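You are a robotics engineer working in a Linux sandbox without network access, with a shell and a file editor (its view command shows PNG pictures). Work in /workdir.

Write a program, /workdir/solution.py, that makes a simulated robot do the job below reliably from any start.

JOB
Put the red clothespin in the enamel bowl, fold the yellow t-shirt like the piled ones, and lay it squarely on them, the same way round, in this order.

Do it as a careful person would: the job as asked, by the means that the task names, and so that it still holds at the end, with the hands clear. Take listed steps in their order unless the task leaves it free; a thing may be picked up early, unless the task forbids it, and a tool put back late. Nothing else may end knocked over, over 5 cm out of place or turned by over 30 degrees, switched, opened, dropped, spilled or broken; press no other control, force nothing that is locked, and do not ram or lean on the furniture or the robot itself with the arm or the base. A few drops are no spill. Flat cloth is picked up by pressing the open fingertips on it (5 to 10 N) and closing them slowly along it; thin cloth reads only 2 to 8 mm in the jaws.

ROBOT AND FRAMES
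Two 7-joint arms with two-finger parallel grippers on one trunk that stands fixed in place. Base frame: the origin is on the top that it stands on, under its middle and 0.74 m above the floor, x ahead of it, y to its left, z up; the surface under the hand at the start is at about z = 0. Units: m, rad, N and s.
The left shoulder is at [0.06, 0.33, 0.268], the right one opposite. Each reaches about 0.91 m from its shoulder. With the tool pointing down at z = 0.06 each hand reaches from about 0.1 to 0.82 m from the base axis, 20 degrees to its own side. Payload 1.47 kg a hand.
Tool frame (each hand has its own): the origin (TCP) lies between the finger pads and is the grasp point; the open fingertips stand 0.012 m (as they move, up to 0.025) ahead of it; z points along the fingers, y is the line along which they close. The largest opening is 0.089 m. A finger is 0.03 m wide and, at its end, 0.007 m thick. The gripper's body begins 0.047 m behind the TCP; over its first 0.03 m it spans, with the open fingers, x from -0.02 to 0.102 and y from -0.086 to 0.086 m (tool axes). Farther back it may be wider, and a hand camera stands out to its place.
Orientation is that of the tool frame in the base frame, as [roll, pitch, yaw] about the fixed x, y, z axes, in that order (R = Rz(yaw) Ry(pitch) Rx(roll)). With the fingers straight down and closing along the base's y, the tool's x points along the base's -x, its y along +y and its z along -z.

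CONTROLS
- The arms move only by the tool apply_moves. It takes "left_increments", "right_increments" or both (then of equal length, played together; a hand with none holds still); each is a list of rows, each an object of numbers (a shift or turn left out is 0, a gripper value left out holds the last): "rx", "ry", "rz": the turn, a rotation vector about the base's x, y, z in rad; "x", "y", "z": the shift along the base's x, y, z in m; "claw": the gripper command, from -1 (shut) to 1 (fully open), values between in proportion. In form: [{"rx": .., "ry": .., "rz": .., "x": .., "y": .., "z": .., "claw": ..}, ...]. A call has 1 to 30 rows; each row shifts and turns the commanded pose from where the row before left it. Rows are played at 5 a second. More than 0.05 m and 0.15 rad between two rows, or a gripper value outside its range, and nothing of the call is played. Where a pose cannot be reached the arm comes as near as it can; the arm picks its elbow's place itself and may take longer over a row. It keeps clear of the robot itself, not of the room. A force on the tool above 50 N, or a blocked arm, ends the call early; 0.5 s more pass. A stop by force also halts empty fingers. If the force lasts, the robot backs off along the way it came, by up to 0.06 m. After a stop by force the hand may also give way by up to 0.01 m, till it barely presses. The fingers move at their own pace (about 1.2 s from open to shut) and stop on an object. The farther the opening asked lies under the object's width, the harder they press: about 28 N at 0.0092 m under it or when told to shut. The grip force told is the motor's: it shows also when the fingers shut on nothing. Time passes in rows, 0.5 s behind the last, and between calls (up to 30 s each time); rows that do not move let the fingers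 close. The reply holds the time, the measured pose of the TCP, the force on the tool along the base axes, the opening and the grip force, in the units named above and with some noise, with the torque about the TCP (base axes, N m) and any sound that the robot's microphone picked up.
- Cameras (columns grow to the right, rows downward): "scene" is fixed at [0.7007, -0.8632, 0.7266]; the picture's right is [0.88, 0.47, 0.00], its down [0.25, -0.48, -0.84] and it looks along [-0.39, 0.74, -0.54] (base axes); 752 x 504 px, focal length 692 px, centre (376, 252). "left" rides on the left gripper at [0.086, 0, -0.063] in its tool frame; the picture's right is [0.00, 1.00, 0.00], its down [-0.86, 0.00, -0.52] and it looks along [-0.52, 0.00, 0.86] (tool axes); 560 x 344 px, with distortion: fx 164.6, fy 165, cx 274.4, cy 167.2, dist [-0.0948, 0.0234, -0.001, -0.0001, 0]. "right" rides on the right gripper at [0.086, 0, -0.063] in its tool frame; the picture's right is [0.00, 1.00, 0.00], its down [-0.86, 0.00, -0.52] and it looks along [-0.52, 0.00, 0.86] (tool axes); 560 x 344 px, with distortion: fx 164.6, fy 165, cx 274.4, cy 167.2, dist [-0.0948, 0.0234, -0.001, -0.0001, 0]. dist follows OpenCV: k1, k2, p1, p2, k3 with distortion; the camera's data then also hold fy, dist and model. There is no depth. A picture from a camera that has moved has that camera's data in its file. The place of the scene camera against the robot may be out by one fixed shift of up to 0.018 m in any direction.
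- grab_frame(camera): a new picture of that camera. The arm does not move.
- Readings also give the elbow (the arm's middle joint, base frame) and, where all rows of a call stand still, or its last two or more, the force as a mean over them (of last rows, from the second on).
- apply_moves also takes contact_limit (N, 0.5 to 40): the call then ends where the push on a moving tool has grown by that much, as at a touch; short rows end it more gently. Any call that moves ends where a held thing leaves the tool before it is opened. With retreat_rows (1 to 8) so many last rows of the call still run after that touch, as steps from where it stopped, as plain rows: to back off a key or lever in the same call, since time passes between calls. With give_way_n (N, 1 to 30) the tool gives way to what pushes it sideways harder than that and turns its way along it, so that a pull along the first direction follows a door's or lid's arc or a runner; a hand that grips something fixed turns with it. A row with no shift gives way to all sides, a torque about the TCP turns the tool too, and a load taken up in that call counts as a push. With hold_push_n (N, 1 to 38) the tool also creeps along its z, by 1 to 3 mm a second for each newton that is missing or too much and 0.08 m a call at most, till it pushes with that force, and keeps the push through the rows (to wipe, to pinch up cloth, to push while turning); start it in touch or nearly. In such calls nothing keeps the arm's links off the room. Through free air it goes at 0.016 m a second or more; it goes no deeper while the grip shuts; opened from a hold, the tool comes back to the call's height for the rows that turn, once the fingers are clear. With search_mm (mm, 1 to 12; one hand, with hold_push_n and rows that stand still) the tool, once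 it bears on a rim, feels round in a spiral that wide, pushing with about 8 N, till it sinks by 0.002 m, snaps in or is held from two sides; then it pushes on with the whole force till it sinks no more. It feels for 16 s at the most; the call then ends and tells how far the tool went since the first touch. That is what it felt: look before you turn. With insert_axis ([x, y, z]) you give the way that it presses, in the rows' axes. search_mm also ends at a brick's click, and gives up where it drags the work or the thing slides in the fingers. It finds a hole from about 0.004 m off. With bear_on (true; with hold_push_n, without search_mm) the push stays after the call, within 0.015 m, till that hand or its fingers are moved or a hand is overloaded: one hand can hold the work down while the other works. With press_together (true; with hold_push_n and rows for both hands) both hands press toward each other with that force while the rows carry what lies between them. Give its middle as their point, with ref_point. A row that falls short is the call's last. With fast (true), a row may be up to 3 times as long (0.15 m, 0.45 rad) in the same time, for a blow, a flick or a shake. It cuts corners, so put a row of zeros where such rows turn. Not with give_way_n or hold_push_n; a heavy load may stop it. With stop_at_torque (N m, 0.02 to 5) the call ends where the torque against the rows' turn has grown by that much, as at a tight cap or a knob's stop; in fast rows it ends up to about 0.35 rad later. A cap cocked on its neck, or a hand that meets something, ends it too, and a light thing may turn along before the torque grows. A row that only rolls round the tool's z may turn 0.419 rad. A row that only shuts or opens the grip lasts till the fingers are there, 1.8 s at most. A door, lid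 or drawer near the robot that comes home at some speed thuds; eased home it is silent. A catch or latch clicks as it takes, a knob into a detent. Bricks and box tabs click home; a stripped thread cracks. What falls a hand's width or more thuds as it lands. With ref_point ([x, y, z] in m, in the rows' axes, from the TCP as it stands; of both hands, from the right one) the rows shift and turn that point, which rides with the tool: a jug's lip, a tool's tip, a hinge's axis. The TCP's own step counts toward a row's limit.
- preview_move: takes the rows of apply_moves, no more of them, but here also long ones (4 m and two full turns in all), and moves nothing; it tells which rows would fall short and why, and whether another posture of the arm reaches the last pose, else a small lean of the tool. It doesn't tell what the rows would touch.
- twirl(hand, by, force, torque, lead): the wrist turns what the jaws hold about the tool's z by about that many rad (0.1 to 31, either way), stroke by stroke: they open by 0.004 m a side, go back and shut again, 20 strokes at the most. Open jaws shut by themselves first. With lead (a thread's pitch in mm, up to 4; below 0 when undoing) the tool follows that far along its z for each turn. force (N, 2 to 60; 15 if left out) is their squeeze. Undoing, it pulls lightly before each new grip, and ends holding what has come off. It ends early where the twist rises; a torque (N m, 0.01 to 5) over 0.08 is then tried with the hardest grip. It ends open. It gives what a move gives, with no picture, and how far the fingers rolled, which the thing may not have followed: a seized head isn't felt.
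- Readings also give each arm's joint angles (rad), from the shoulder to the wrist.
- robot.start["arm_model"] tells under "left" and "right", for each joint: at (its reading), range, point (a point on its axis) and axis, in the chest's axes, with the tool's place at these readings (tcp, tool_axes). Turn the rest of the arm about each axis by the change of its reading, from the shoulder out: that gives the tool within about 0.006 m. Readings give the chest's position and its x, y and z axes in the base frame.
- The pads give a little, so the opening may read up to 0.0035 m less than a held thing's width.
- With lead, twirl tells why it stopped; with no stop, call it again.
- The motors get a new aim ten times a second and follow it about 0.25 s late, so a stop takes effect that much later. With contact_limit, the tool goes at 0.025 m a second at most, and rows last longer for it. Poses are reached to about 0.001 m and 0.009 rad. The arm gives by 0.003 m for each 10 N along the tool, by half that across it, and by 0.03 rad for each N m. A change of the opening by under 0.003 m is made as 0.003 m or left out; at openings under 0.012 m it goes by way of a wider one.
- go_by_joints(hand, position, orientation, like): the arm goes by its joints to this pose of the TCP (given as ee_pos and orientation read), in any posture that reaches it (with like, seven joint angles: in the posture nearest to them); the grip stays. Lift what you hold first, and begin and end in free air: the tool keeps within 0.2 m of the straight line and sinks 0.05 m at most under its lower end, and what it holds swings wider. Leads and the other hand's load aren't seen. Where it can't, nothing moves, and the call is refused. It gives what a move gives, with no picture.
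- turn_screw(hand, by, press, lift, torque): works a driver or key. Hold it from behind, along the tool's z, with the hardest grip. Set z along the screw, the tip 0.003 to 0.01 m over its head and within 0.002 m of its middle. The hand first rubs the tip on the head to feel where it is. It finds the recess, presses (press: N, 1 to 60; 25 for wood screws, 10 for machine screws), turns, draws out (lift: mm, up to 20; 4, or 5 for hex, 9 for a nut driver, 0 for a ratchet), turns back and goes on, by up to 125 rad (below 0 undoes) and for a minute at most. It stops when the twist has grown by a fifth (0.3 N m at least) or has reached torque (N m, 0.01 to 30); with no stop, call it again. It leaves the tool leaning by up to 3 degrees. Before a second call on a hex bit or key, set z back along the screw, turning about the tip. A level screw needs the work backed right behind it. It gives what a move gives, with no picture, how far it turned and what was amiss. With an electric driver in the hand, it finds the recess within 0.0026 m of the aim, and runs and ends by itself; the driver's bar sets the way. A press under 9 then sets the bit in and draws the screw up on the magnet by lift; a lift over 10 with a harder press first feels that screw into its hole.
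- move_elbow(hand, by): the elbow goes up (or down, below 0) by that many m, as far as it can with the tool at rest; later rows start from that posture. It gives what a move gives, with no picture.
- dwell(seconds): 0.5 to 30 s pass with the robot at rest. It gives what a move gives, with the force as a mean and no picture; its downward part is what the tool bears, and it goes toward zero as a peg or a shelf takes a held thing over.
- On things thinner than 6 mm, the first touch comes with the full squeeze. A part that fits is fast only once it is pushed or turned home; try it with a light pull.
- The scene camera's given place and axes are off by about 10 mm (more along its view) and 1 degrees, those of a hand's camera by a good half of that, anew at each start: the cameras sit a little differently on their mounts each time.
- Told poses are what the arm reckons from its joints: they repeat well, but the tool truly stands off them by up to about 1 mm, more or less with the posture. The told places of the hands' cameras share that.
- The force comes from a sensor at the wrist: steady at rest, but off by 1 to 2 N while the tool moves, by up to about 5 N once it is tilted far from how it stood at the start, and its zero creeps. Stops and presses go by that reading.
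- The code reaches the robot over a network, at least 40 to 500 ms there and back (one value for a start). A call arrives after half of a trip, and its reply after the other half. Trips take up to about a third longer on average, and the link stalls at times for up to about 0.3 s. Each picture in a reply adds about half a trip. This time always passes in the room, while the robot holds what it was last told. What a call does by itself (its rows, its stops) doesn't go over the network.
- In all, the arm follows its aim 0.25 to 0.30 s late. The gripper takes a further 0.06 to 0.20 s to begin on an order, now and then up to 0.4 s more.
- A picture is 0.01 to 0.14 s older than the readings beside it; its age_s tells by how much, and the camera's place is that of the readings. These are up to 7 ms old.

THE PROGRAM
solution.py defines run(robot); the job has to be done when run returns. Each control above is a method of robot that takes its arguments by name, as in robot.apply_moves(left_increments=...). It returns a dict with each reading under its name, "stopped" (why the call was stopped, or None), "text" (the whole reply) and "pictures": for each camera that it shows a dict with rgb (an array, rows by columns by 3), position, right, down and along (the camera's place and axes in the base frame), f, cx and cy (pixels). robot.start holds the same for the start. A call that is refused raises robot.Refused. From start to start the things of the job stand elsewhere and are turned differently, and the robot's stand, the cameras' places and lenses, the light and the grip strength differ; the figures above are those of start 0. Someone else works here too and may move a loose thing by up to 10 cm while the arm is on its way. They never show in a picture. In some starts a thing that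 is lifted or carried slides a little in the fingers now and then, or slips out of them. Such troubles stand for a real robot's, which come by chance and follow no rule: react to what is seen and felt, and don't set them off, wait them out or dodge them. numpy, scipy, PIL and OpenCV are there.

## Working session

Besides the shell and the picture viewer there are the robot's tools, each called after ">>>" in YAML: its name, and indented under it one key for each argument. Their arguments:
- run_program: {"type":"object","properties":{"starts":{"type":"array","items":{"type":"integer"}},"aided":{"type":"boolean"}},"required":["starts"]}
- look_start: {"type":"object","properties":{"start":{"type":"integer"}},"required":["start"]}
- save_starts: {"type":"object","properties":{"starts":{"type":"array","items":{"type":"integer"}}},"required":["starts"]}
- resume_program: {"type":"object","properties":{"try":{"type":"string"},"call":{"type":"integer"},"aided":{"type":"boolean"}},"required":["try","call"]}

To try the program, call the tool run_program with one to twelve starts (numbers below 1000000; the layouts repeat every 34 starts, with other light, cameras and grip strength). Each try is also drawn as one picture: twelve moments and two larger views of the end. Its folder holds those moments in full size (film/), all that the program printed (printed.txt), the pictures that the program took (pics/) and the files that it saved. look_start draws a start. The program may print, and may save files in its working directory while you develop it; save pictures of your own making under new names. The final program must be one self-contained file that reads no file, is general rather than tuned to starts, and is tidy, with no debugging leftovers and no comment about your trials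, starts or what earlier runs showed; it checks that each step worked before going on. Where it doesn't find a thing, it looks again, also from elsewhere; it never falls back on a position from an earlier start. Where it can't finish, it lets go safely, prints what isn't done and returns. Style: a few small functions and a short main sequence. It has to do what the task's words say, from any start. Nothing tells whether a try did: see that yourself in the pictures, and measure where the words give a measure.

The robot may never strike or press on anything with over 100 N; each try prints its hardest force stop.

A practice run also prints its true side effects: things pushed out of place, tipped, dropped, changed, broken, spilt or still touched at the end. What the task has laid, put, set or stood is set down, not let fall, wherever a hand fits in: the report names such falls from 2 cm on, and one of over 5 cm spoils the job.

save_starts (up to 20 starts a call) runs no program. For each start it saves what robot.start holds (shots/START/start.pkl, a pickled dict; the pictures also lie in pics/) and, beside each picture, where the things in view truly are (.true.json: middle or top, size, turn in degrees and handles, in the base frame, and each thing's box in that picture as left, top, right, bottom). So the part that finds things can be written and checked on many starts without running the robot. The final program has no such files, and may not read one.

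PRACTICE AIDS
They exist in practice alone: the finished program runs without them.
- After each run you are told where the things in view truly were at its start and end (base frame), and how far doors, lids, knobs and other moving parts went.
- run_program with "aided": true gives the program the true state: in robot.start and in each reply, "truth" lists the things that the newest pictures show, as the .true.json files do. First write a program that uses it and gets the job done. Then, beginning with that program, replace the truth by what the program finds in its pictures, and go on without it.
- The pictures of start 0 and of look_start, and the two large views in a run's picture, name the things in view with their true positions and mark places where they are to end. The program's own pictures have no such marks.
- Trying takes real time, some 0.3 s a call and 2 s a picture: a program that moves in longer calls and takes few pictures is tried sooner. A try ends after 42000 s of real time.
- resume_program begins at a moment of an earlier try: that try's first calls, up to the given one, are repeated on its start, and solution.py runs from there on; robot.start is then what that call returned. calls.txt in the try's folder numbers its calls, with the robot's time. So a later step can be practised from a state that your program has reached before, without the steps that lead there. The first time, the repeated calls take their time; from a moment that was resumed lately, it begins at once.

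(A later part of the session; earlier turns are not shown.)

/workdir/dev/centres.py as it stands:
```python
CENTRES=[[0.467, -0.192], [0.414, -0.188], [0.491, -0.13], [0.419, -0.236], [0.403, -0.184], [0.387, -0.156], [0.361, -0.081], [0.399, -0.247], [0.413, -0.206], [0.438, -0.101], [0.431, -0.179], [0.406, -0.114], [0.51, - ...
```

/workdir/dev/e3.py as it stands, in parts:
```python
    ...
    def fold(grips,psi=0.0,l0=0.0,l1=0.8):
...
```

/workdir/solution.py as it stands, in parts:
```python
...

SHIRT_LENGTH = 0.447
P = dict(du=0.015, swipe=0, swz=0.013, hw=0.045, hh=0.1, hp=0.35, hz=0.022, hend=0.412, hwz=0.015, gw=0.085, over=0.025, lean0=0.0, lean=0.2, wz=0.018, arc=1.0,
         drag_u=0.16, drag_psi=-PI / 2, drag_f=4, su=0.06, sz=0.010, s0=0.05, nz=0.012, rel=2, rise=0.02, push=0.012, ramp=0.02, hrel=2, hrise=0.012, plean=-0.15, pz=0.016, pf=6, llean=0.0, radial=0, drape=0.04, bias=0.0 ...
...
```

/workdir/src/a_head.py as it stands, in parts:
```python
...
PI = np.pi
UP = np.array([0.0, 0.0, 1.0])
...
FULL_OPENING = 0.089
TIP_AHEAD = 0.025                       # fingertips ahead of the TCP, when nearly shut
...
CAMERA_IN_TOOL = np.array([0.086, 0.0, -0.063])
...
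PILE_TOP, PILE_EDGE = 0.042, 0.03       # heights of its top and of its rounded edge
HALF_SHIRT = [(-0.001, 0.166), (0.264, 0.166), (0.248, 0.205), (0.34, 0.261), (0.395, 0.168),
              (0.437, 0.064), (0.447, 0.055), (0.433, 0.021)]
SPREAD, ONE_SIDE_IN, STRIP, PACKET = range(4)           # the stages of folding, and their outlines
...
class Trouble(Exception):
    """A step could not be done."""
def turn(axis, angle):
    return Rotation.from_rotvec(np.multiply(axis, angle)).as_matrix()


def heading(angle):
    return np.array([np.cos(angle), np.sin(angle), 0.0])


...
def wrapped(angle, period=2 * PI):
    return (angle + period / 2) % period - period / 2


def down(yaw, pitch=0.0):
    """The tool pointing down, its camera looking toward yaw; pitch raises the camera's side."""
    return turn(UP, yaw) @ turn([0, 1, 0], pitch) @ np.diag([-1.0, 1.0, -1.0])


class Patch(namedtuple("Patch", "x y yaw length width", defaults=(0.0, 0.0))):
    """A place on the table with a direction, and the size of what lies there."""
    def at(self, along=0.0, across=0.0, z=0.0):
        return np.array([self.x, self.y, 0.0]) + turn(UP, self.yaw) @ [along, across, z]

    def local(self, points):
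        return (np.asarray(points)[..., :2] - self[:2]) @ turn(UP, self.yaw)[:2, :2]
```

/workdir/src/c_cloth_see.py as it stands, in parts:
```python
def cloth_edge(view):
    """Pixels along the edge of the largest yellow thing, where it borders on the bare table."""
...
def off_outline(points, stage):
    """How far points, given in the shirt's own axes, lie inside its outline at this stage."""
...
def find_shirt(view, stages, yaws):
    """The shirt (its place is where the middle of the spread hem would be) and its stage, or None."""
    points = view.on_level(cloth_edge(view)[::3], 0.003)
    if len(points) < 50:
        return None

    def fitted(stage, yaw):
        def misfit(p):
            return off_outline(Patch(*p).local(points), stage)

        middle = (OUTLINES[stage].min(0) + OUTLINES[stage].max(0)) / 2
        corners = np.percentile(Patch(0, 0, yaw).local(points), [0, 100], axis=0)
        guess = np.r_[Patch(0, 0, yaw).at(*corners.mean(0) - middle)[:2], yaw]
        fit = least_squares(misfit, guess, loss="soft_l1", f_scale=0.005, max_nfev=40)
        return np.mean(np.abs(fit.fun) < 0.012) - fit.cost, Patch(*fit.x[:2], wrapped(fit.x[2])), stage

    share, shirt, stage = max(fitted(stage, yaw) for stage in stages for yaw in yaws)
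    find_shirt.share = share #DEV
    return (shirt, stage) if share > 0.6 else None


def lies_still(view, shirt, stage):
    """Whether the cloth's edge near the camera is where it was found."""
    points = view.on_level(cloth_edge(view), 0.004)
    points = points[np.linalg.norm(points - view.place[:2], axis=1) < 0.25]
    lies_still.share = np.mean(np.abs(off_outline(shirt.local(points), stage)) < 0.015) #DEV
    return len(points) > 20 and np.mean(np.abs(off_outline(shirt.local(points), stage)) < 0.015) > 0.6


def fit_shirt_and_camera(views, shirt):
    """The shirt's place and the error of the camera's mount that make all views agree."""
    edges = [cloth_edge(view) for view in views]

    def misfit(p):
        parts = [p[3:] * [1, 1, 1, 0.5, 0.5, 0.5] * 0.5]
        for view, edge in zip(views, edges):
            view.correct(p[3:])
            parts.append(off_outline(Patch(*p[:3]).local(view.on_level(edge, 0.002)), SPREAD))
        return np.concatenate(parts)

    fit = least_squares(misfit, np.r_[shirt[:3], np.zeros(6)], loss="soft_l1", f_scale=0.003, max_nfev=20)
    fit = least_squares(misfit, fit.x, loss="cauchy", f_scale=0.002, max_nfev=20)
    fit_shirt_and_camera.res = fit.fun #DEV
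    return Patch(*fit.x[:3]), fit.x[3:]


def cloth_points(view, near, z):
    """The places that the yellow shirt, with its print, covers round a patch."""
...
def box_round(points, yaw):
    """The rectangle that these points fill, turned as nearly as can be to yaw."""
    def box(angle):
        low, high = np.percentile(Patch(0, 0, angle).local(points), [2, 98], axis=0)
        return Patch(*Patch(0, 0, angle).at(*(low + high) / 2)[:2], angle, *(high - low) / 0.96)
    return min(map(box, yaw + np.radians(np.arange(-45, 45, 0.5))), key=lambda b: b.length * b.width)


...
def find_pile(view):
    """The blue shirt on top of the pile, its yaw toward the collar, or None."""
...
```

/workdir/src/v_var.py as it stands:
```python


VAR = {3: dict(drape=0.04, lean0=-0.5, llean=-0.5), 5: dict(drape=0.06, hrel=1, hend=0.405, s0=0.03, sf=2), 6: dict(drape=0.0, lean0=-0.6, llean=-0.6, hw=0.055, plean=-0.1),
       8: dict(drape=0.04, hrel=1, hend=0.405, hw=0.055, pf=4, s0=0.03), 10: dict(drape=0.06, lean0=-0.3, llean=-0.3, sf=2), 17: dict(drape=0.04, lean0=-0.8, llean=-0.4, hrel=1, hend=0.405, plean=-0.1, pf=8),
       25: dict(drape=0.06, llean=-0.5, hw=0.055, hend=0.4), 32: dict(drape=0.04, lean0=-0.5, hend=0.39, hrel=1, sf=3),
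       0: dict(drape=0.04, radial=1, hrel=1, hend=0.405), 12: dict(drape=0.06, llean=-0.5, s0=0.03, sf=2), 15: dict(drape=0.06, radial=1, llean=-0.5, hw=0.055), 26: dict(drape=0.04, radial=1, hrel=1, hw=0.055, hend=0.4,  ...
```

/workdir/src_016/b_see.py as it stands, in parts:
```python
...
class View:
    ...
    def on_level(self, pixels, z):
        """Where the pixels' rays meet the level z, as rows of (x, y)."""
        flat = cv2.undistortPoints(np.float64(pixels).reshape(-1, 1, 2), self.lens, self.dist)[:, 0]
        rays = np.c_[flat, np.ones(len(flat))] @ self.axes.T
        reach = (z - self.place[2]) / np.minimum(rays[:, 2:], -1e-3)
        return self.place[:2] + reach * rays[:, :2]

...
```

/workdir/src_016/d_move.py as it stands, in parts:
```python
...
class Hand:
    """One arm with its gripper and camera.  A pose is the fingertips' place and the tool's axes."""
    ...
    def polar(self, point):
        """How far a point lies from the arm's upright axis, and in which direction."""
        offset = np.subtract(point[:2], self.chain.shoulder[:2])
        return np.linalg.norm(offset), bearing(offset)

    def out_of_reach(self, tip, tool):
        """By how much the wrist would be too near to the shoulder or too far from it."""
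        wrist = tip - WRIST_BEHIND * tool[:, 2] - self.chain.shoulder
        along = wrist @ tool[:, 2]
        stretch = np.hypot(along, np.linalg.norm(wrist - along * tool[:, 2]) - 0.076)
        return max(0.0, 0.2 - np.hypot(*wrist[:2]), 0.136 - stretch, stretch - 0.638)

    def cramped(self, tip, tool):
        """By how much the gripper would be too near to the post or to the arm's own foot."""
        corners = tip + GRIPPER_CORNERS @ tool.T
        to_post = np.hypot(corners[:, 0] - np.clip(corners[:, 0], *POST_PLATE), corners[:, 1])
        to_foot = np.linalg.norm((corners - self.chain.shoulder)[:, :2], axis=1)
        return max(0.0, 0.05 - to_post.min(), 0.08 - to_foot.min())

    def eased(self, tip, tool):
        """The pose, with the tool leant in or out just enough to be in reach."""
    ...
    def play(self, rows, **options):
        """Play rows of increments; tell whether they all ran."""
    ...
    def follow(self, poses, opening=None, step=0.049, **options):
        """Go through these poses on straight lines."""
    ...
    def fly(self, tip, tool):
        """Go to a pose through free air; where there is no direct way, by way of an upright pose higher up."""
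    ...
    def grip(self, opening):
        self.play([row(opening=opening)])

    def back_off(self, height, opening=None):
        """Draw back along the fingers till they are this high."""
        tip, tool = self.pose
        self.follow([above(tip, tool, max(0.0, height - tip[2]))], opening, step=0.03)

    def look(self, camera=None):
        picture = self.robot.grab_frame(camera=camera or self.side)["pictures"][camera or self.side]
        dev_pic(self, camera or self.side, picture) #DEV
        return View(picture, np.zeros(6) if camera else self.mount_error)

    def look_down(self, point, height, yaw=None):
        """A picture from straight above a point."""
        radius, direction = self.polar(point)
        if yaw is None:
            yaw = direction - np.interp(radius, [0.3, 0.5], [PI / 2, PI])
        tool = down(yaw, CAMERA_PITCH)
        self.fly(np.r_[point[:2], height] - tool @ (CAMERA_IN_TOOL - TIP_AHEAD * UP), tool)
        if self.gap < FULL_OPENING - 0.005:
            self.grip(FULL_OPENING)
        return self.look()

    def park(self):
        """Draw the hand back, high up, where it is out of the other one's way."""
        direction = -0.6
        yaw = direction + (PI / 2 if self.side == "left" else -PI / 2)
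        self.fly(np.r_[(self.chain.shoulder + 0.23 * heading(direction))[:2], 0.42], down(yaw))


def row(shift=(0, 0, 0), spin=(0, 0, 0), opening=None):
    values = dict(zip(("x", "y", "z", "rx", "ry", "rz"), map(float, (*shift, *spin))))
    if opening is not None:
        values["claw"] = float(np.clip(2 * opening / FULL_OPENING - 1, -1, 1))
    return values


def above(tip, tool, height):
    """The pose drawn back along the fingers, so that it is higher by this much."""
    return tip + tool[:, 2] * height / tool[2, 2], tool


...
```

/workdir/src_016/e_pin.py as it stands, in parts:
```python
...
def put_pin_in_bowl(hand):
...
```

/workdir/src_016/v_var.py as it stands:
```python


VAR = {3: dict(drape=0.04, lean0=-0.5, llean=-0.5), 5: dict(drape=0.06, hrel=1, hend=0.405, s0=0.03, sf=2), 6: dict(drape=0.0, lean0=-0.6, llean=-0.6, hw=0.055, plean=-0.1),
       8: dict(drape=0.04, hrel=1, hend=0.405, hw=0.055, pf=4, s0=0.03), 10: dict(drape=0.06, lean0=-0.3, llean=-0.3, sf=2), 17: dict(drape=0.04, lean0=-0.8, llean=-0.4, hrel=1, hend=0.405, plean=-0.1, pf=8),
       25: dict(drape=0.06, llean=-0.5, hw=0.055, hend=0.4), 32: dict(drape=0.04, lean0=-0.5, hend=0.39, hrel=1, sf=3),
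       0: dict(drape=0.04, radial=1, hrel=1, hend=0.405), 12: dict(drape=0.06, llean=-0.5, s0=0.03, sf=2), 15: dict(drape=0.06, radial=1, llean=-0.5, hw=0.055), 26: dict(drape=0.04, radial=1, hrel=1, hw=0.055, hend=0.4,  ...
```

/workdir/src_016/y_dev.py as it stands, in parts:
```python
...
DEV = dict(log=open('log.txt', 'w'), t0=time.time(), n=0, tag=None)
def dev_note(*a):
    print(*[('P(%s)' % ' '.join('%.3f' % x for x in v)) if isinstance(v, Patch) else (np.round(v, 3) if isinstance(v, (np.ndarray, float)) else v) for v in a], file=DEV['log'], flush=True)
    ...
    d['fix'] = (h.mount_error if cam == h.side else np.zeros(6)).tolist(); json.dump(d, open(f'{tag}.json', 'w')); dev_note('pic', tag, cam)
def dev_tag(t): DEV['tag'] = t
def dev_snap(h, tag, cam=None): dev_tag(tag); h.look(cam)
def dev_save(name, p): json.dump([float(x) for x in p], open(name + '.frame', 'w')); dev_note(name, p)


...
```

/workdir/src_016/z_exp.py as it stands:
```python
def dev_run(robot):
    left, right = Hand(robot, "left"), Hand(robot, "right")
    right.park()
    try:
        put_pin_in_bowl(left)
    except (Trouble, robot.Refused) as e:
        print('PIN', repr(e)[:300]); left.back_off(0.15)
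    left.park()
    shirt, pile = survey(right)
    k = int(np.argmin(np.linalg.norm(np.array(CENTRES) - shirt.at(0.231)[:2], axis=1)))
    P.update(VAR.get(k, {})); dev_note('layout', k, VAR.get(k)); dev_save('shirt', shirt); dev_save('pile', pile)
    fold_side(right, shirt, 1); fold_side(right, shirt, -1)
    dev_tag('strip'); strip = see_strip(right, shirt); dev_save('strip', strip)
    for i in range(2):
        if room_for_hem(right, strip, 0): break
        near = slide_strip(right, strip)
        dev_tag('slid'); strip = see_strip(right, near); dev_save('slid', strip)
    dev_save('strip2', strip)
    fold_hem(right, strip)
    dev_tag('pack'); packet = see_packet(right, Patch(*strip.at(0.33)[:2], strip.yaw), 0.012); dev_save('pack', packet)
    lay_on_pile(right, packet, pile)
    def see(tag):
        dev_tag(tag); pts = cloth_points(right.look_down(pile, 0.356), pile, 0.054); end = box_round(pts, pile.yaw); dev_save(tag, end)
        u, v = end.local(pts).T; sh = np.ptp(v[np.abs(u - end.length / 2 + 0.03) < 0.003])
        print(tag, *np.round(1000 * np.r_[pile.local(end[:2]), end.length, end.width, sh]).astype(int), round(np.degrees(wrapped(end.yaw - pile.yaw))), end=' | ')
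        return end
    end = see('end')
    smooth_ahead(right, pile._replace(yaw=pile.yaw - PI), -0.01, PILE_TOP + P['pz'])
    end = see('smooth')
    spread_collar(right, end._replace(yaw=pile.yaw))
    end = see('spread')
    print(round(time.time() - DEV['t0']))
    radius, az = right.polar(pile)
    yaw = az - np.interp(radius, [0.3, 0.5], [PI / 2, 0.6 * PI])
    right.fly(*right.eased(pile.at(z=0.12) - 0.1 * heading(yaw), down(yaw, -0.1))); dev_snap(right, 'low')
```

```bash
cd /workdir; cat > src/f_cloth.py <<'E'
# ---------------------------------------------------------------------------------- the shirt

P = dict(sw=0.04, sedge=0.245, send=-0.012, hw=0.045, hh=0.07, hp=0.2, hend=0.415, hrise=0.012, drape=0.06, radial=0, bias=0.008, share=0.42, plean=-0.15, sf=2, s0=0.03, su=0.06, lean0=0.0, moved=0)


class Track:
    """A line on the table that a hand works along, its jaws closing along it or across it."""

    def __init__(self, hand, line, tool_yaw=None):
        self.hand, self.line, self.radial = hand, line, 0
        self.upright = down(line.yaw - PI / 2 if tool_yaw is None else tool_yaw)

    def pose(self, along, z, lean=0.0):
        """The wrist leads the fingertips by this lean, or by the nearest one that is in reach."""
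        tip, axis = self.line.at(along, 0, z), heading(self.line.yaw + PI / 2)
        radius, direction = self.hand.polar(tip)
        if self.radial and radius > 0.4:
            return self.hand.eased(tip, turn(axis, lean) @ self.upright)
        for angle in np.linspace(lean, 0.0 if radius < 0.4 else -np.sign(np.cos(direction - self.line.yaw)), 80):
            tool = turn(axis, angle) @ self.upright
            if not self.hand.out_of_reach(tip, tool):
                break
        return self.hand.eased(tip, tool)


def survey(hand):
    """Find the spread shirt, and learn from it how the hand's camera sits."""
    for place in [(0.42, -0.18), (0.55, -0.3), (0.35, 0.0), (0.3, -0.4)]:
        views = [hand.look_down(place, 0.42)]
        shirt = find_shirt(views[0], [SPREAD], np.arange(16) * PI / 8)[0]
        if shirt:
            views += [hand.look_down(shirt.at(0.24), 0.38, shirt.yaw - yaw) for yaw in (PI / 2, PI)]
            if all(lies_at(view, shirt, SPREAD, 0.03) for view in views):
                shirt, hand.mount_error = fit_shirt_and_camera(views, shirt)
                return shirt
    raise Trouble("the spread yellow t-shirt was not found")


def see_shirt(hand, shirt):
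    """Look where the shirt lies now and how far it is folded."""
    for yaw in (PI, PI / 2, 3 * PI / 4):
        view = hand.look_down(shirt.at(0.24), 0.38, shirt.yaw - yaw)
        found, stage = find_shirt(view, (SPREAD, ONE_SIDE_IN, STRIP, PACKET), [shirt.yaw])
        dev_note('stage', stage, found, find_shirt.share) #DEV
        if found:
            return found, stage
    raise Trouble("the yellow t-shirt has lost its shape")


def see_pile(hand, shirt):
    """Look for the pile beside the shirt, and measure it from straight above."""
    for along, across in [(0.15, -0.38), (0.35, -0.38), (0.0, -0.38), (0.2, 0.0)]:
        pile = find_pile(hand.look_down(shirt.at(along, across), 0.4))
        dev_tag('pile') #DEV
        pile = pile and find_pile(hand.look_down(pile, 0.33))
        if pile:
            return pile
    raise Trouble("the pile was not found")


def see_packet(hand, near, z):
    """Measure the folded shirt from straight above."""
    for height in (0.3, 0.38):
        points = cloth_points(hand.look_down(near, z + height), near, z)
        if points is not None:
            see_packet.points = points #DEV
            return box_round(points, near.yaw)
    raise Trouble("the folded t-shirt was not found")


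def gather(track, width, shirt, stage):
    """Push the cloth's edge from the start of the track up against a finger that stands on the cloth.

    Tells whether all layers are held.  If not, or if the shirt has been moved, the hand ends empty.
    """
    hand = track.hand
    thickness, least_gap = (0.008, 0.006) if stage == PACKET else (0.001, 0.0025)
    tip, tool = track.pose(width / 2, 0.003 + thickness, -thickness / width)
    hand.fly(*above(tip, tool, 0.12))
    if not lies_at(hand.look(), shirt, stage, 0.015):
        dev_note('MOVED', lies_at.share) #DEV
        return False
    dev_note('still', lies_at.share) #DEV
    hand.follow([above(tip, tool, height) for height in (0.08, 0.045, 0.012, 0.0)], width)
    openings = np.linspace(width, 0.0, max(4, round(width / 0.012)) + 1)
    closing = [row(heading(track.line.yaw) * (a - b) / 2, opening=b) for a, b in zip(openings, openings[1:])]
    hand.play([row(-0.001 * UP)] + closing + [row()] * 2, hold_push_n=7)
    hand.grip(0.0)
    if hand.gap >= least_gap:
        return True
    dev_note('THIN') #DEV
    let_go(hand, width)
    return False


def let_go(hand, opening):
    """Open the fingers, draw them out of the cloth and rise."""
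    tip, tool = hand.pose
    out = tip - 0.04 * tool[:, 2]
    hand.follow([(tip + 0.001 * i * UP, tool) for i in (1, 2, 3)] + [(out, tool), (out + 0.08 * UP, tool)], opening)


def turn_over(track, start, end, height, lean, last_z):
    """Carry the held edge over in an arch, as one turns a page."""
    return track.hand.follow([track.pose(start + (end - start) * (1 - np.cos(PI * t)) / 2,
                                         0.004 + (last_z - 0.004) * t + height * np.sin(PI * t), lean * t)
                              for t in np.arange(1, 11) / 10])


def brush_open(track, start, length, z, rise):
    """Let go of a gathered edge, and lift it up and over with the trailing finger."""
    track.hand.follow([track.pose(start, z, 0.1)])
    stroke = np.r_[0.003, 0.006, np.arange(0.009, length + 0.035, 0.008)]
    track.hand.follow([track.pose(start + along, z + np.interp(along, [0.02, 0.04], [0, rise]), 0.05) for along in stroke]
                      + [track.pose(start + length + 0.03, z + 0.1, 0.05)], 0.03)


def fold_side(hand, shirt, stage):
    """Take a sleeve by its cuff and turn that side of the shirt over onto its back."""
    side = 1 if stage == SPREAD else -1
    track = Track(hand, Patch(*shirt.at(0.298, side * P['sedge'])[:2], shirt.yaw - side * 1.5), shirt.yaw - PI)
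    if gather(track, P['sw'], shirt, stage):
        turn_over(track, P['sw'], P['sedge'] - P['send'], 0.061, 0.8, 0.018)
        let_go(hand, 0.03)


def room_for_hem(hand, strip, margin):
    tip, tool = strip.at(0.02), down(strip.yaw - PI / 2)
    return hand.polar(tip)[0] > 0.208 + margin and not hand.cramped(tip - margin * heading(strip.yaw), tool)


def slide_strip(hand, strip):
    """Press on the strip and slide it, turning it about its collar, till the hand has room at the hem."""
    def moved(swing, shift):
        return Patch(*(strip.at(SHIRT_LENGTH + shift) - SHIRT_LENGTH * heading(strip.yaw + swing))[:2], strip.yaw + swing)

    choices = [(swing, shift) for swing in np.arange(-0.5, 0.51, 0.025) for shift in (0, 0.02, 0.04, 0.06)]
    swing, shift = min(choices, key=lambda c: abs(c[0]) + 6 * c[1] + 10 * (not room_for_hem(hand, moved(*c), 0.02)))
    dev_note('swing', swing, shift) #DEV
    count = int(max(abs(swing) * 0.3, shift) / 0.012) + 2
    tips = np.array([moved(swing * t, shift * t).at(0.165, 0, -0.005) for t in np.linspace(0, 1, count + 1)])
    tool = down(strip.yaw - PI / 2)
    hand.fly(*above(tips[0], tool, 0.12))
    hand.follow([above(tips[0], tool, height) for height in (0.08, 0.045, 0.012, 0.0)], FULL_OPENING)
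    slide = [row(step, UP * swing / count) for step in np.diff(tips, axis=0)]
    hand.play([row(-0.001 * UP)] + [row()] * 3 + slide, hold_push_n=4)
    hand.back_off(0.1)


def fold_hem(hand, strip):
    """Take the middle of the hem and lay it just below the collar."""
    track, width = Track(hand, Patch(*strip.at(-0.003)[:2], strip.yaw)), P['hw']
    if gather(track, width, strip, STRIP):
        end = P['hend'] + 0.016 - width
        turn_over(track, width, end, P['hh'], P['hp'], 0.022)
        dev_snap(hand, 'hend') #DEV
        brush_open(track, end, width - 0.008, 0.015, P['hrise'])


def fold_shirt(hand, shirt):
    """Look at the shirt and make the fold that is due, till it is a packet."""
    for i in range(12):
        dev_tag('s%d' % i) #DEV
        shirt, stage = see_shirt(hand, shirt)
        dev_save('s%d' % i, shirt) #DEV
        if stage == STRIP: dev_save('strip2', shirt); dev_copy('s%d' % i, 'strip') #DEV
        if stage == PACKET:
            return shirt
        if stage < STRIP:
            fold_side(hand, shirt, stage)
        elif room_for_hem(hand, shirt, 0.0):
            fold_hem(hand, shirt)
        else:
            slide_strip(hand, shirt)
    raise Trouble("the yellow t-shirt could not be folded")


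def lift_packet(hand, shirt):
    """Take the packet by its fold and lift it till it hangs.  Gives its track and its length."""
    for _ in range(4):
        dev_tag('pack') #DEV
        packet = see_packet(hand, Patch(*shirt.at(0.335)[:2], shirt.yaw), 0.012)
        dev_save('pack', packet) #DEV
        track = Track(hand, Patch(*packet.at(-packet.length / 2 - 0.008)[:2], packet.yaw))
        if gather(track, 0.085, shirt, PACKET):
            if not hand.follow([track.pose(0.085 + 0.1 * t * t, 0.02 + 0.275 * t) for t in np.arange(1, 9) / 8]):
                raise Trouble("the folded t-shirt could not be lifted")
            return track, packet.length
        shirt = fold_shirt(hand, shirt)
    raise Trouble("the folded t-shirt could not be taken")


def lay_on_pile(hand, lift, length, pile):
    """Turn the hanging packet round, drape its collar over the far end of the pile, and draw it on."""
    hanging = length - 0.045
    spin = wrapped(pile.yaw - lift.line.yaw) - PI
    lay = Track(hand, pile._replace(yaw=lift.line.yaw + spin))
    lay.radial = P['radial']
    drape = P['drape']
    first, end = -pile.length / 2 - drape + 0.015, length / 2 - 0.087 + P['bias']
    high, low = PILE_TOP + 0.95 * hanging - 0.04, PILE_TOP + 0.03
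    here, (there, last_tool) = hand.pose[0], lay.pose(first, PILE_TOP + hanging + 0.03, P['lean0'])
    tilt = Rotation.from_matrix(last_tool @ lay.upright.T).as_rotvec()
    hand.follow([hand.eased(here + (there - here) * [t, t, t ** 4], turn(tilt, t ** 3) @ turn(UP, spin * t) @ lift.upright) for t in np.arange(1, 27) / 26])
    dev_snap(hand, 'hang') #DEV
    hand.follow([lay.pose(first, z, P['lean0']) for z in np.linspace(there[2], high, 4)[1:]] +
                [lay.pose(first + (end - drape - first) * np.sin(PI / 2 * t), low + (high - low) * np.cos(PI / 2 * t), P['lean0'] + (0.2 - P['lean0']) * t) for t in np.arange(1, 13) / 12] +
                [lay.pose(along, low - 0.004, 0.2) for along in np.linspace(end - drape, end, 8)[1:]])
    dev_snap(hand, 'laid') #DEV
    lay.radial = 0
    brush_open(lay, end, pile.length / 2 - end, PILE_TOP + 0.018, 0.02)


def shortened(opening):
    """By how much the fingers fall short of their full length at this opening."""
    return 0.055 * (1 - np.cos(np.arcsin(opening / 0.11 - 0.15)))


def part_fingers(hand, point, tool, opening, drift, push):
    """Press the fingertips on the packet and open them slowly, the hand drifting by a share of the opening."""
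    tip, tool = hand.eased(point + (PILE_TOP + 0.016) * UP, tool)
    hand.fly(*hand.eased(tip + 0.08 * UP, tool))
    hand.follow([hand.eased(tip + height * UP, tool) for height in (0.05, 0.025, 0.01, 0.0)], opening)
    openings = np.arange(opening, FULL_OPENING + 0.001, 0.003)
    way = tool[:, 1] * (tool[:, 1] @ drift)
    parting = [row(way * (b - a) + tool[:, 2] * (shortened(b) - shortened(a)), opening=b) for a, b in zip(openings, openings[1:])]
    hand.play([row(-0.001 * UP)] + [row()] * 4 + parting + [row()], hold_push_n=push)
    hand.follow([hand.eased(hand.pose[0] + height * UP, tool) for height in (0.02, 0.08)])


def smooth_fold(hand, pile):
    """Hold the packet down with one finger while the other one brushes out the bulge at its fold."""
    tool = turn(heading(pile.yaw + PI / 2), -P['plean']) @ down(pile.yaw + PI / 2)
    part_fingers(hand, pile.at(), tool, 0.017, -P['share'] * heading(pile.yaw), 6)


def smooth_chest(hand, packet):
    """Stroke the cloth below the collar to both sides, which draws out a pleat."""
    part_fingers(hand, packet.at(P['su']), down(packet.yaw - PI), P['s0'], np.zeros(3), P['sf'])
E
python3 - <<'E'
s=open('/workdir/src/c_cloth_see.py').read()
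s=s.replace('''and its stage, or None."""
    points = view.on_level(cloth_edge(view)[::3], 0.003)
    if len(points) < 50:
        return None
''','''and its stage, or two Nones."""
    points = view.on_level(cloth_edge(view)[::3], 0.003)
    if len(points) < 40:
        return None, None
''').replace("return (shirt, stage) if share > 0.6 else None","return (shirt, stage) if share > 0.55 else (None, None)")
a=s.index('def lies_still'); b=s.index('def fit_shirt_and_camera')
s=s[:a]+'''def lies_at(view, shirt, stage, leeway):
    """Whether the cloth's edge near the camera follows the shirt's outline at this place."""
    points = view.on_level(cloth_edge(view), 0.004)
    points = points[np.linalg.norm(points - view.place[:2], axis=1) < 0.25]
    lies_at.share = np.mean(np.abs(off_outline(shirt.local(points), stage)) < leeway) #DEV
    return len(points) > 20 and np.mean(np.abs(off_outline(shirt.local(points), stage)) < leeway) > 0.6


'''+s[b:]
open('/workdir/src/c_cloth_see.py','w').write(s)
s=open('/workdir/src/a_head.py').read()
s=s.replace("HALF_SHIRT = [","SHIRT_LENGTH = 0.447\nHALF_SHIRT = [")
open('/workdir/src/a_head.py','w').write(s)
s=open('/workdir/src/d_move.py').read()
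s=s.replace("self.fly(np.r_[point[:2], height] - tool @ (CAMERA_IN_TOOL - TIP_AHEAD * UP), tool)","self.fly(*self.eased(np.r_[point[:2], height] - tool @ (CAMERA_IN_TOOL - TIP_AHEAD * UP), tool))")
open('/workdir/src/d_move.py','w').write(s)
s=open('/workdir/src/y_dev.py').read()
s=s.replace("def dev_tag(t)","def dev_copy(a, b):\n    import shutil\n    for e in ('.png', '.json'): shutil.copy(a + e, b + e)\ndef dev_tag(t)")
open('/workdir/src/y_dev.py','w').write(s)
open('/workdir/src/z_exp.py','w').write('''
def dev_run(robot):
    left, right = Hand(robot, "left"), Hand(robot, "right")
    right.park()
    try:
        put_pin_in_bowl(left)
    except (Trouble, robot.Refused) as e:
        print('PIN', repr(e)[:300]); left.back_off(0.15)
    left.park()
    shirt = survey(right)
    k = int(np.argmin(np.linalg.norm(np.array(CENTRES) - shirt.at(0.231)[:2], axis=1)))
    P.update(VAR.get(k, {})); dev_note('layout', k, VAR.get(k)); dev_save('shirt', shirt)
    shirt = fold_shirt(right, shirt)
    pile = see_pile(right, shirt); dev_save('pile', pile)
    lift, length = lift_packet(right, shirt)
    lay_on_pile(right, lift, length, pile)
    def see(tag):
        dev_tag(tag); end = see_packet(right, pile, 0.054); dev_save(tag, end)
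        u, v = end.local(see_packet.points).T; sh = np.ptp(v[np.abs(u - end.length / 2 + 0.03) < 0.003])
        print(tag, *np.round(1000 * np.r_[pile.local(end[:2]), end.length, end.width, sh]).astype(int), round(np.degrees(wrapped(end.yaw - pile.yaw))), end=' | ')
        return end
    end = see('end')
    smooth_fold(right, pile)
    end = see('smooth')
    smooth_chest(right, end._replace(yaw=pile.yaw))
    end = see('spread')
    print(round(time.time() - DEV['t0']))
    radius, az = right.polar(pile)
    yaw = az - np.interp(radius, [0.3, 0.5], [PI / 2, 0.6 * PI])
    right.fly(*right.eased(pile.at(z=0.12) - 0.1 * heading(yaw), down(yaw, -0.1))); dev_snap(right, 'low')
''')
open('/workdir/src/v_var.py','w').write('''

VAR = {1: dict(), 4: dict(hh=0.055, sw=0.03, sedge=0.243, send=-0.02), 9: dict(hp=0.0, hw=0.055, lean0=-0.25), 22: dict(hh=0.055, hp=0.0, hw=0.06, sw=0.03, sedge=0.243, send=-0.02),
       24: dict(hp=0.35, hw=0.035, sf=3), 31: dict(hh=0.085, hp=0.0, hw=0.06, plean=-0.2),
       2: dict(radial=1), 11: dict(radial=1, hh=0.055, sw=0.03, sedge=0.243, send=-0.02), 14: dict(hp=0.0, hw=0.055, plean=-0.2), 15: dict(radial=0, hh=0.055, hp=0.1, hw=0.055),
       26: dict(radial=1, hp=0.0, sf=3), 20: dict(hh=0.085, hp=0.0, hw=0.06, drape=0.07)}
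''')
E
cat > dev/mock_cloth.py <<'E'
def _cp(view,near,z):
    U,W=np.meshgrid(np.arange(-0.108,0.108,0.004),np.arange(-0.09,0.09,0.004)); return np.c_[U.ravel(),W.ravel()]@ns['turn'](ns['UP'],near.yaw)[:2,:2].T+near[:2]
st.update(stage=0,S=S)
def _wrap(name,after):
    f=ns[name]
    def g(*a): r=f(*a); after(*a); return r
    ns[name]=g
def _adv(*a): st['stage']+=1
def _slid(hand,strip):
    for sw in sorted(np.arange(-0.5,0.51,0.025),key=abs):
        for sh in (0,0.02,0.04,0.06):
            c=P(*(strip.at(0.447+sh)-0.447*ns['heading'](strip.yaw+sw))[:2],strip.yaw+sw)
            if ns['room_for_hem'](hand,c,0.02): st['S']=c; return
_wrap('fold_side',_adv); _wrap('fold_hem',_adv); _wrap('slide_strip',_slid)
def _fs(v,*a): return st['S'],st['stage']
def _la(*a): return True
_fs.share=_la.share=1.0
ns.update(cloth_points=_cp,find_shirt=_fs,lies_at=_la,pile_lies_at=_la)
E
bash dev/mk.sh; time python3 dev/mock.py 1 4 9 22 24 31 2 11 14 15 26 20 2>&1 | cut -c1-170 | awk '{k=$1$2$3$4$5$6; if(k!=p)print; p=k}' | grep -v "^end" | tr '\n' ' ' | cut -c1-3000
```

```text
start 1   clock 175 start 4   clock 175 start 9   clock 164 start 22   clock 176 start 24   clock 178 start 31   clock 175 start 2   clock 165 start 11   clock 175 start 14   clock 164 start 15   clock 165 start 26   clock 169 start 20   clock 164 
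real	1m0.513s
user	0m59.958s
sys	0m0.588s
```

```bash
cd /workdir && cat src/v_var.py && wc -l solution.py src/*.py && cat src/f_cloth.py
```

```text
VAR = {1: dict(), 4: dict(hh=0.055, sw=0.03, sedge=0.243, send=-0.02), 9: dict(hp=0.0, hw=0.055, lean0=-0.25), 22: dict(hh=0.055, hp=0.0, hw=0.06, sw=0.03, sedge=0.243, send=-0.02),
       24: dict(hp=0.35, hw=0.035, sf=3), 31: dict(hh=0.085, hp=0.0, hw=0.06, plean=-0.2),
       2: dict(radial=1), 11: dict(radial=1, hh=0.055, sw=0.03, sedge=0.243, send=-0.02), 14: dict(hp=0.0, hw=0.055, plean=-0.2), 15: dict(radial=0, hh=0.055, hp=0.1, hw=0.055),
       26: dict(radial=1, hp=0.0, sf=3), 20: dict(hh=0.085, hp=0.0, hw=0.06, drape=0.07)}
  851 solution.py
   71 src/a_head.py
   96 src/b_see.py
  112 src/c_cloth_see.py
  167 src/d_move.py
  102 src/e_pin.py
  239 src/f_cloth.py
    6 src/v_var.py
   27 src/y_dev.py
   30 src/z_exp.py
   18 src/z_pin_only.py
 1719 total
# ---------------------------------------------------------------------------------- the shirt

P = dict(sw=0.04, sedge=0.245, send=-0.012, hw=0.045, hh=0.07, hp=0.2, hend=0.415, hrise=0.012, drape=0.06, radial=0, bias=0.008, share=0.42, plean=-0.15, sf=2, s0=0.03, su=0.06, lean0=0.0, moved=0)


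class Track:
    """A line on the table that a hand works along, its jaws closing along it or across it."""

    def __init__(self, hand, line, tool_yaw=None):
        self.hand, self.line, self.radial = hand, line, 0
        self.upright = down(line.yaw - PI / 2 if tool_yaw is None else tool_yaw)

    def pose(self, along, z, lean=0.0):
        """The wrist leads the fingertips by this lean, or by the nearest one that is in reach."""
        tip, axis = self.line.at(along, 0, z), heading(self.line.yaw + PI / 2)
        radius, direction = self.hand.polar(tip)
        if self.radial and radius > 0.4:
            return self.hand.eased(tip, turn(axis, lean) @ self.upright)
        for angle in np.linspace(lean, 0.0 if radius < 0.4 else -np.sign(np.cos(direction - self.line.yaw)), 80):
            tool = turn(axis, angle) @ self.upright
            if not self.hand.out_of_reach(tip, tool):
                break
        return self.hand.eased(tip, tool)


def survey(hand):
    """Find the spread shirt, and learn from it how the hand's camera sits."""
    for place in [(0.42, -0.18), (0.55, -0.3), (0.35, 0.0), (0.3, -0.4)]:
        views = [hand.look_down(place, 0.42)]
        shirt = find_shirt(views[0], [SPREAD], np.arange(16) * PI / 8)[0]
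        if shirt:
            views += [hand.look_down(shirt.at(0.24), 0.38, shirt.yaw - yaw) for yaw in (PI / 2, PI)]
            if all(lies_at(view, shirt, SPREAD, 0.03) for view in views):
                shirt, hand.mount_error = fit_shirt_and_camera(views, shirt)
                return shirt
    raise Trouble("the spread yellow t-shirt was not found")


def see_shirt(hand, shirt):
    """Look where the shirt lies now and how far it is folded."""
    for yaw in (PI, PI / 2, 3 * PI / 4):
        view = hand.look_down(shirt.at(0.24), 0.38, shirt.yaw - yaw)
        found, stage = find_shirt(view, (SPREAD, ONE_SIDE_IN, STRIP, PACKET), [shirt.yaw])
        dev_note('stage', stage, found, find_shirt.share) #DEV
        if found:
            return found, stage
    raise Trouble("the yellow t-shirt has lost its shape")


def see_pile(hand, shirt):
    """Look for the pile beside the shirt, and measure it from straight above."""
    for along, across in [(0.15, -0.38), (0.35, -0.38), (0.0, -0.38), (0.2, 0.0)]:
        pile = find_pile(hand.look_down(shirt.at(along, across), 0.4))
        dev_tag('pile') #DEV
        pile = pile and find_pile(hand.look_down(pile, 0.33))
        if pile:
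            return pile
    raise Trouble("the pile was not found")


def see_packet(hand, near, z):
    """Measure the folded shirt from straight above."""
    for height in (0.3, 0.38):
        points = cloth_points(hand.look_down(near, z + height), near, z)
        if points is not None:
            see_packet.points = points #DEV
            return box_round(points, near.yaw)
    raise Trouble("the folded t-shirt was not found")


def gather(track, width, shirt, stage):
    """Push the cloth's edge from the start of the track up against a finger that stands on the cloth.

    Tells whether all layers are held.  If not, or if the shirt has been moved, the hand ends empty.
    """
    hand = track.hand
    thickness, least_gap = (0.008, 0.006) if stage == PACKET else (0.001, 0.0025)
    tip, tool = track.pose(width / 2, 0.003 + thickness, -thickness / width)
    hand.fly(*above(tip, tool, 0.12))
    if not lies_at(hand.look(), shirt, stage, 0.015):
        dev_note('MOVED', lies_at.share) #DEV
        return False
    dev_note('still', lies_at.share) #DEV
    hand.follow([above(tip, tool, height) for height in (0.08, 0.045, 0.012, 0.0)], width)
    openings = np.linspace(width, 0.0, max(4, round(width / 0.012)) + 1)
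    closing = [row(heading(track.line.yaw) * (a - b) / 2, opening=b) for a, b in zip(openings, openings[1:])]
    hand.play([row(-0.001 * UP)] + closing + [row()] * 2, hold_push_n=7)
    hand.grip(0.0)
    if hand.gap >= least_gap:
        return True
    dev_note('THIN') #DEV
    let_go(hand, width)
    return False


def let_go(hand, opening):
    """Open the fingers, draw them out of the cloth and rise."""
    tip, tool = hand.pose
    out = tip - 0.04 * tool[:, 2]
    hand.follow([(tip + 0.001 * i * UP, tool) for i in (1, 2, 3)] + [(out, tool), (out + 0.08 * UP, tool)], opening)


def turn_over(track, start, end, height, lean, last_z):
    """Carry the held edge over in an arch, as one turns a page."""
    return track.hand.follow([track.pose(start + (end - start) * (1 - np.cos(PI * t)) / 2,
                                         0.004 + (last_z - 0.004) * t + height * np.sin(PI * t), lean * t)
                              for t in np.arange(1, 11) / 10])


def brush_open(track, start, length, z, rise):
    """Let go of a gathered edge, and lift it up and over with the trailing finger."""
    track.hand.follow([track.pose(start, z, 0.1)])
    stroke = np.r_[0.003, 0.006, np.arange(0.009, length + 0.035, 0.008)]
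    track.hand.follow([track.pose(start + along, z + np.interp(along, [0.02, 0.04], [0, rise]), 0.05) for along in stroke]
                      + [track.pose(start + length + 0.03, z + 0.1, 0.05)], 0.03)


def fold_side(hand, shirt, stage):
    """Take a sleeve by its cuff and turn that side of the shirt over onto its back."""
    side = 1 if stage == SPREAD else -1
    track = Track(hand, Patch(*shirt.at(0.298, side * P['sedge'])[:2], shirt.yaw - side * 1.5), shirt.yaw - PI)
    if gather(track, P['sw'], shirt, stage):
        turn_over(track, P['sw'], P['sedge'] - P['send'], 0.061, 0.8, 0.018)
        let_go(hand, 0.03)


def room_for_hem(hand, strip, margin):
    tip, tool = strip.at(0.02), down(strip.yaw - PI / 2)
    return hand.polar(tip)[0] > 0.208 + margin and not hand.cramped(tip - margin * heading(strip.yaw), tool)


def slide_strip(hand, strip):
    """Press on the strip and slide it, turning it about its collar, till the hand has room at the hem."""
    def moved(swing, shift):
        return Patch(*(strip.at(SHIRT_LENGTH + shift) - SHIRT_LENGTH * heading(strip.yaw + swing))[:2], strip.yaw + swing)

    choices = [(swing, shift) for swing in np.arange(-0.5, 0.51, 0.025) for shift in (0, 0.02, 0.04, 0.06)]
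    swing, shift = min(choices, key=lambda c: abs(c[0]) + 6 * c[1] + 10 * (not room_for_hem(hand, moved(*c), 0.02)))
    dev_note('swing', swing, shift) #DEV
    count = int(max(abs(swing) * 0.3, shift) / 0.012) + 2
    tips = np.array([moved(swing * t, shift * t).at(0.165, 0, -0.005) for t in np.linspace(0, 1, count + 1)])
    tool = down(strip.yaw - PI / 2)
    hand.fly(*above(tips[0], tool, 0.12))
    hand.follow([above(tips[0], tool, height) for height in (0.08, 0.045, 0.012, 0.0)], FULL_OPENING)
    slide = [row(step, UP * swing / count) for step in np.diff(tips, axis=0)]
    hand.play([row(-0.001 * UP)] + [row()] * 3 + slide, hold_push_n=4)
    hand.back_off(0.1)


def fold_hem(hand, strip):
    """Take the middle of the hem and lay it just below the collar."""
    track, width = Track(hand, Patch(*strip.at(-0.003)[:2], strip.yaw)), P['hw']
    if gather(track, width, strip, STRIP):
        end = P['hend'] + 0.016 - width
        turn_over(track, width, end, P['hh'], P['hp'], 0.022)
        dev_snap(hand, 'hend') #DEV
        brush_open(track, end, width - 0.008, 0.015, P['hrise'])


def fold_shirt(hand, shirt):
    """Look at the shirt and make the fold that is due, till it is a packet."""
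    for i in range(12):
        dev_tag('s%d' % i) #DEV
        shirt, stage = see_shirt(hand, shirt)
        dev_save('s%d' % i, shirt) #DEV
        if stage == STRIP: dev_save('strip2', shirt); dev_copy('s%d' % i, 'strip') #DEV
        if stage == PACKET:
            return shirt
        if stage < STRIP:
            fold_side(hand, shirt, stage)
        elif room_for_hem(hand, shirt, 0.0):
            fold_hem(hand, shirt)
        else:
            slide_strip(hand, shirt)
    raise Trouble("the yellow t-shirt could not be folded")


def lift_packet(hand, shirt):
    """Take the packet by its fold and lift it till it hangs.  Gives its track and its length."""
    for _ in range(4):
        dev_tag('pack') #DEV
        packet = see_packet(hand, Patch(*shirt.at(0.335)[:2], shirt.yaw), 0.012)
        dev_save('pack', packet) #DEV
        track = Track(hand, Patch(*packet.at(-packet.length / 2 - 0.008)[:2], packet.yaw))
        if gather(track, 0.085, shirt, PACKET):
            if not hand.follow([track.pose(0.085 + 0.1 * t * t, 0.02 + 0.275 * t) for t in np.arange(1, 9) / 8]):
                raise Trouble("the folded t-shirt could not be lifted")
            return track, packet.length
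        shirt = fold_shirt(hand, shirt)
    raise Trouble("the folded t-shirt could not be taken")


def lay_on_pile(hand, lift, length, pile):
    """Turn the hanging packet round, drape its collar over the far end of the pile, and draw it on."""
    hanging = length - 0.045
    spin = wrapped(pile.yaw - lift.line.yaw) - PI
    lay = Track(hand, pile._replace(yaw=lift.line.yaw + spin))
    lay.radial = P['radial']
    drape = P['drape']
    first, end = -pile.length / 2 - drape + 0.015, length / 2 - 0.087 + P['bias']
    high, low = PILE_TOP + 0.95 * hanging - 0.04, PILE_TOP + 0.03
    here, (there, last_tool) = hand.pose[0], lay.pose(first, PILE_TOP + hanging + 0.03, P['lean0'])
    tilt = Rotation.from_matrix(last_tool @ lay.upright.T).as_rotvec()
    hand.follow([hand.eased(here + (there - here) * [t, t, t ** 4], turn(tilt, t ** 3) @ turn(UP, spin * t) @ lift.upright) for t in np.arange(1, 27) / 26])
    dev_snap(hand, 'hang') #DEV
    hand.follow([lay.pose(first, z, P['lean0']) for z in np.linspace(there[2], high, 4)[1:]] +
                [lay.pose(first + (end - drape - first) * np.sin(PI / 2 * t), low + (high - low) * np.cos(PI / 2 * t), P['lean0'] + (0.2 - P['lean0']) * t) for t in np.arange(1, 13) / 12] +
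                [lay.pose(along, low - 0.004, 0.2) for along in np.linspace(end - drape, end, 8)[1:]])
    dev_snap(hand, 'laid') #DEV
    lay.radial = 0
    brush_open(lay, end, pile.length / 2 - end, PILE_TOP + 0.018, 0.02)


def shortened(opening):
    """By how much the fingers fall short of their full length at this opening."""
    return 0.055 * (1 - np.cos(np.arcsin(opening / 0.11 - 0.15)))


def part_fingers(hand, point, tool, opening, drift, push):
    """Press the fingertips on the packet and open them slowly, the hand drifting by a share of the opening."""
    tip, tool = hand.eased(point + (PILE_TOP + 0.016) * UP, tool)
    hand.fly(*hand.eased(tip + 0.08 * UP, tool))
    hand.follow([hand.eased(tip + height * UP, tool) for height in (0.05, 0.025, 0.01, 0.0)], opening)
    openings = np.arange(opening, FULL_OPENING + 0.001, 0.003)
    way = tool[:, 1] * (tool[:, 1] @ drift)
    parting = [row(way * (b - a) + tool[:, 2] * (shortened(b) - shortened(a)), opening=b) for a, b in zip(openings, openings[1:])]
    hand.play([row(-0.001 * UP)] + [row()] * 4 + parting + [row()], hold_push_n=push)
    hand.follow([hand.eased(hand.pose[0] + height * UP, tool) for height in (0.02, 0.08)])


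def smooth_fold(hand, pile):
    """Hold the packet down with one finger while the other one brushes out the bulge at its fold."""
    tool = turn(heading(pile.yaw + PI / 2), -P['plean']) @ down(pile.yaw + PI / 2)
    part_fingers(hand, pile.at(), tool, 0.017, -P['share'] * heading(pile.yaw), 6)


def smooth_chest(hand, packet):
    """Stroke the cloth below the collar to both sides, which draws out a pleat."""
    part_fingers(hand, packet.at(P['su']), down(packet.yaw - PI), P['s0'], np.zeros(3), P['sf'])
```

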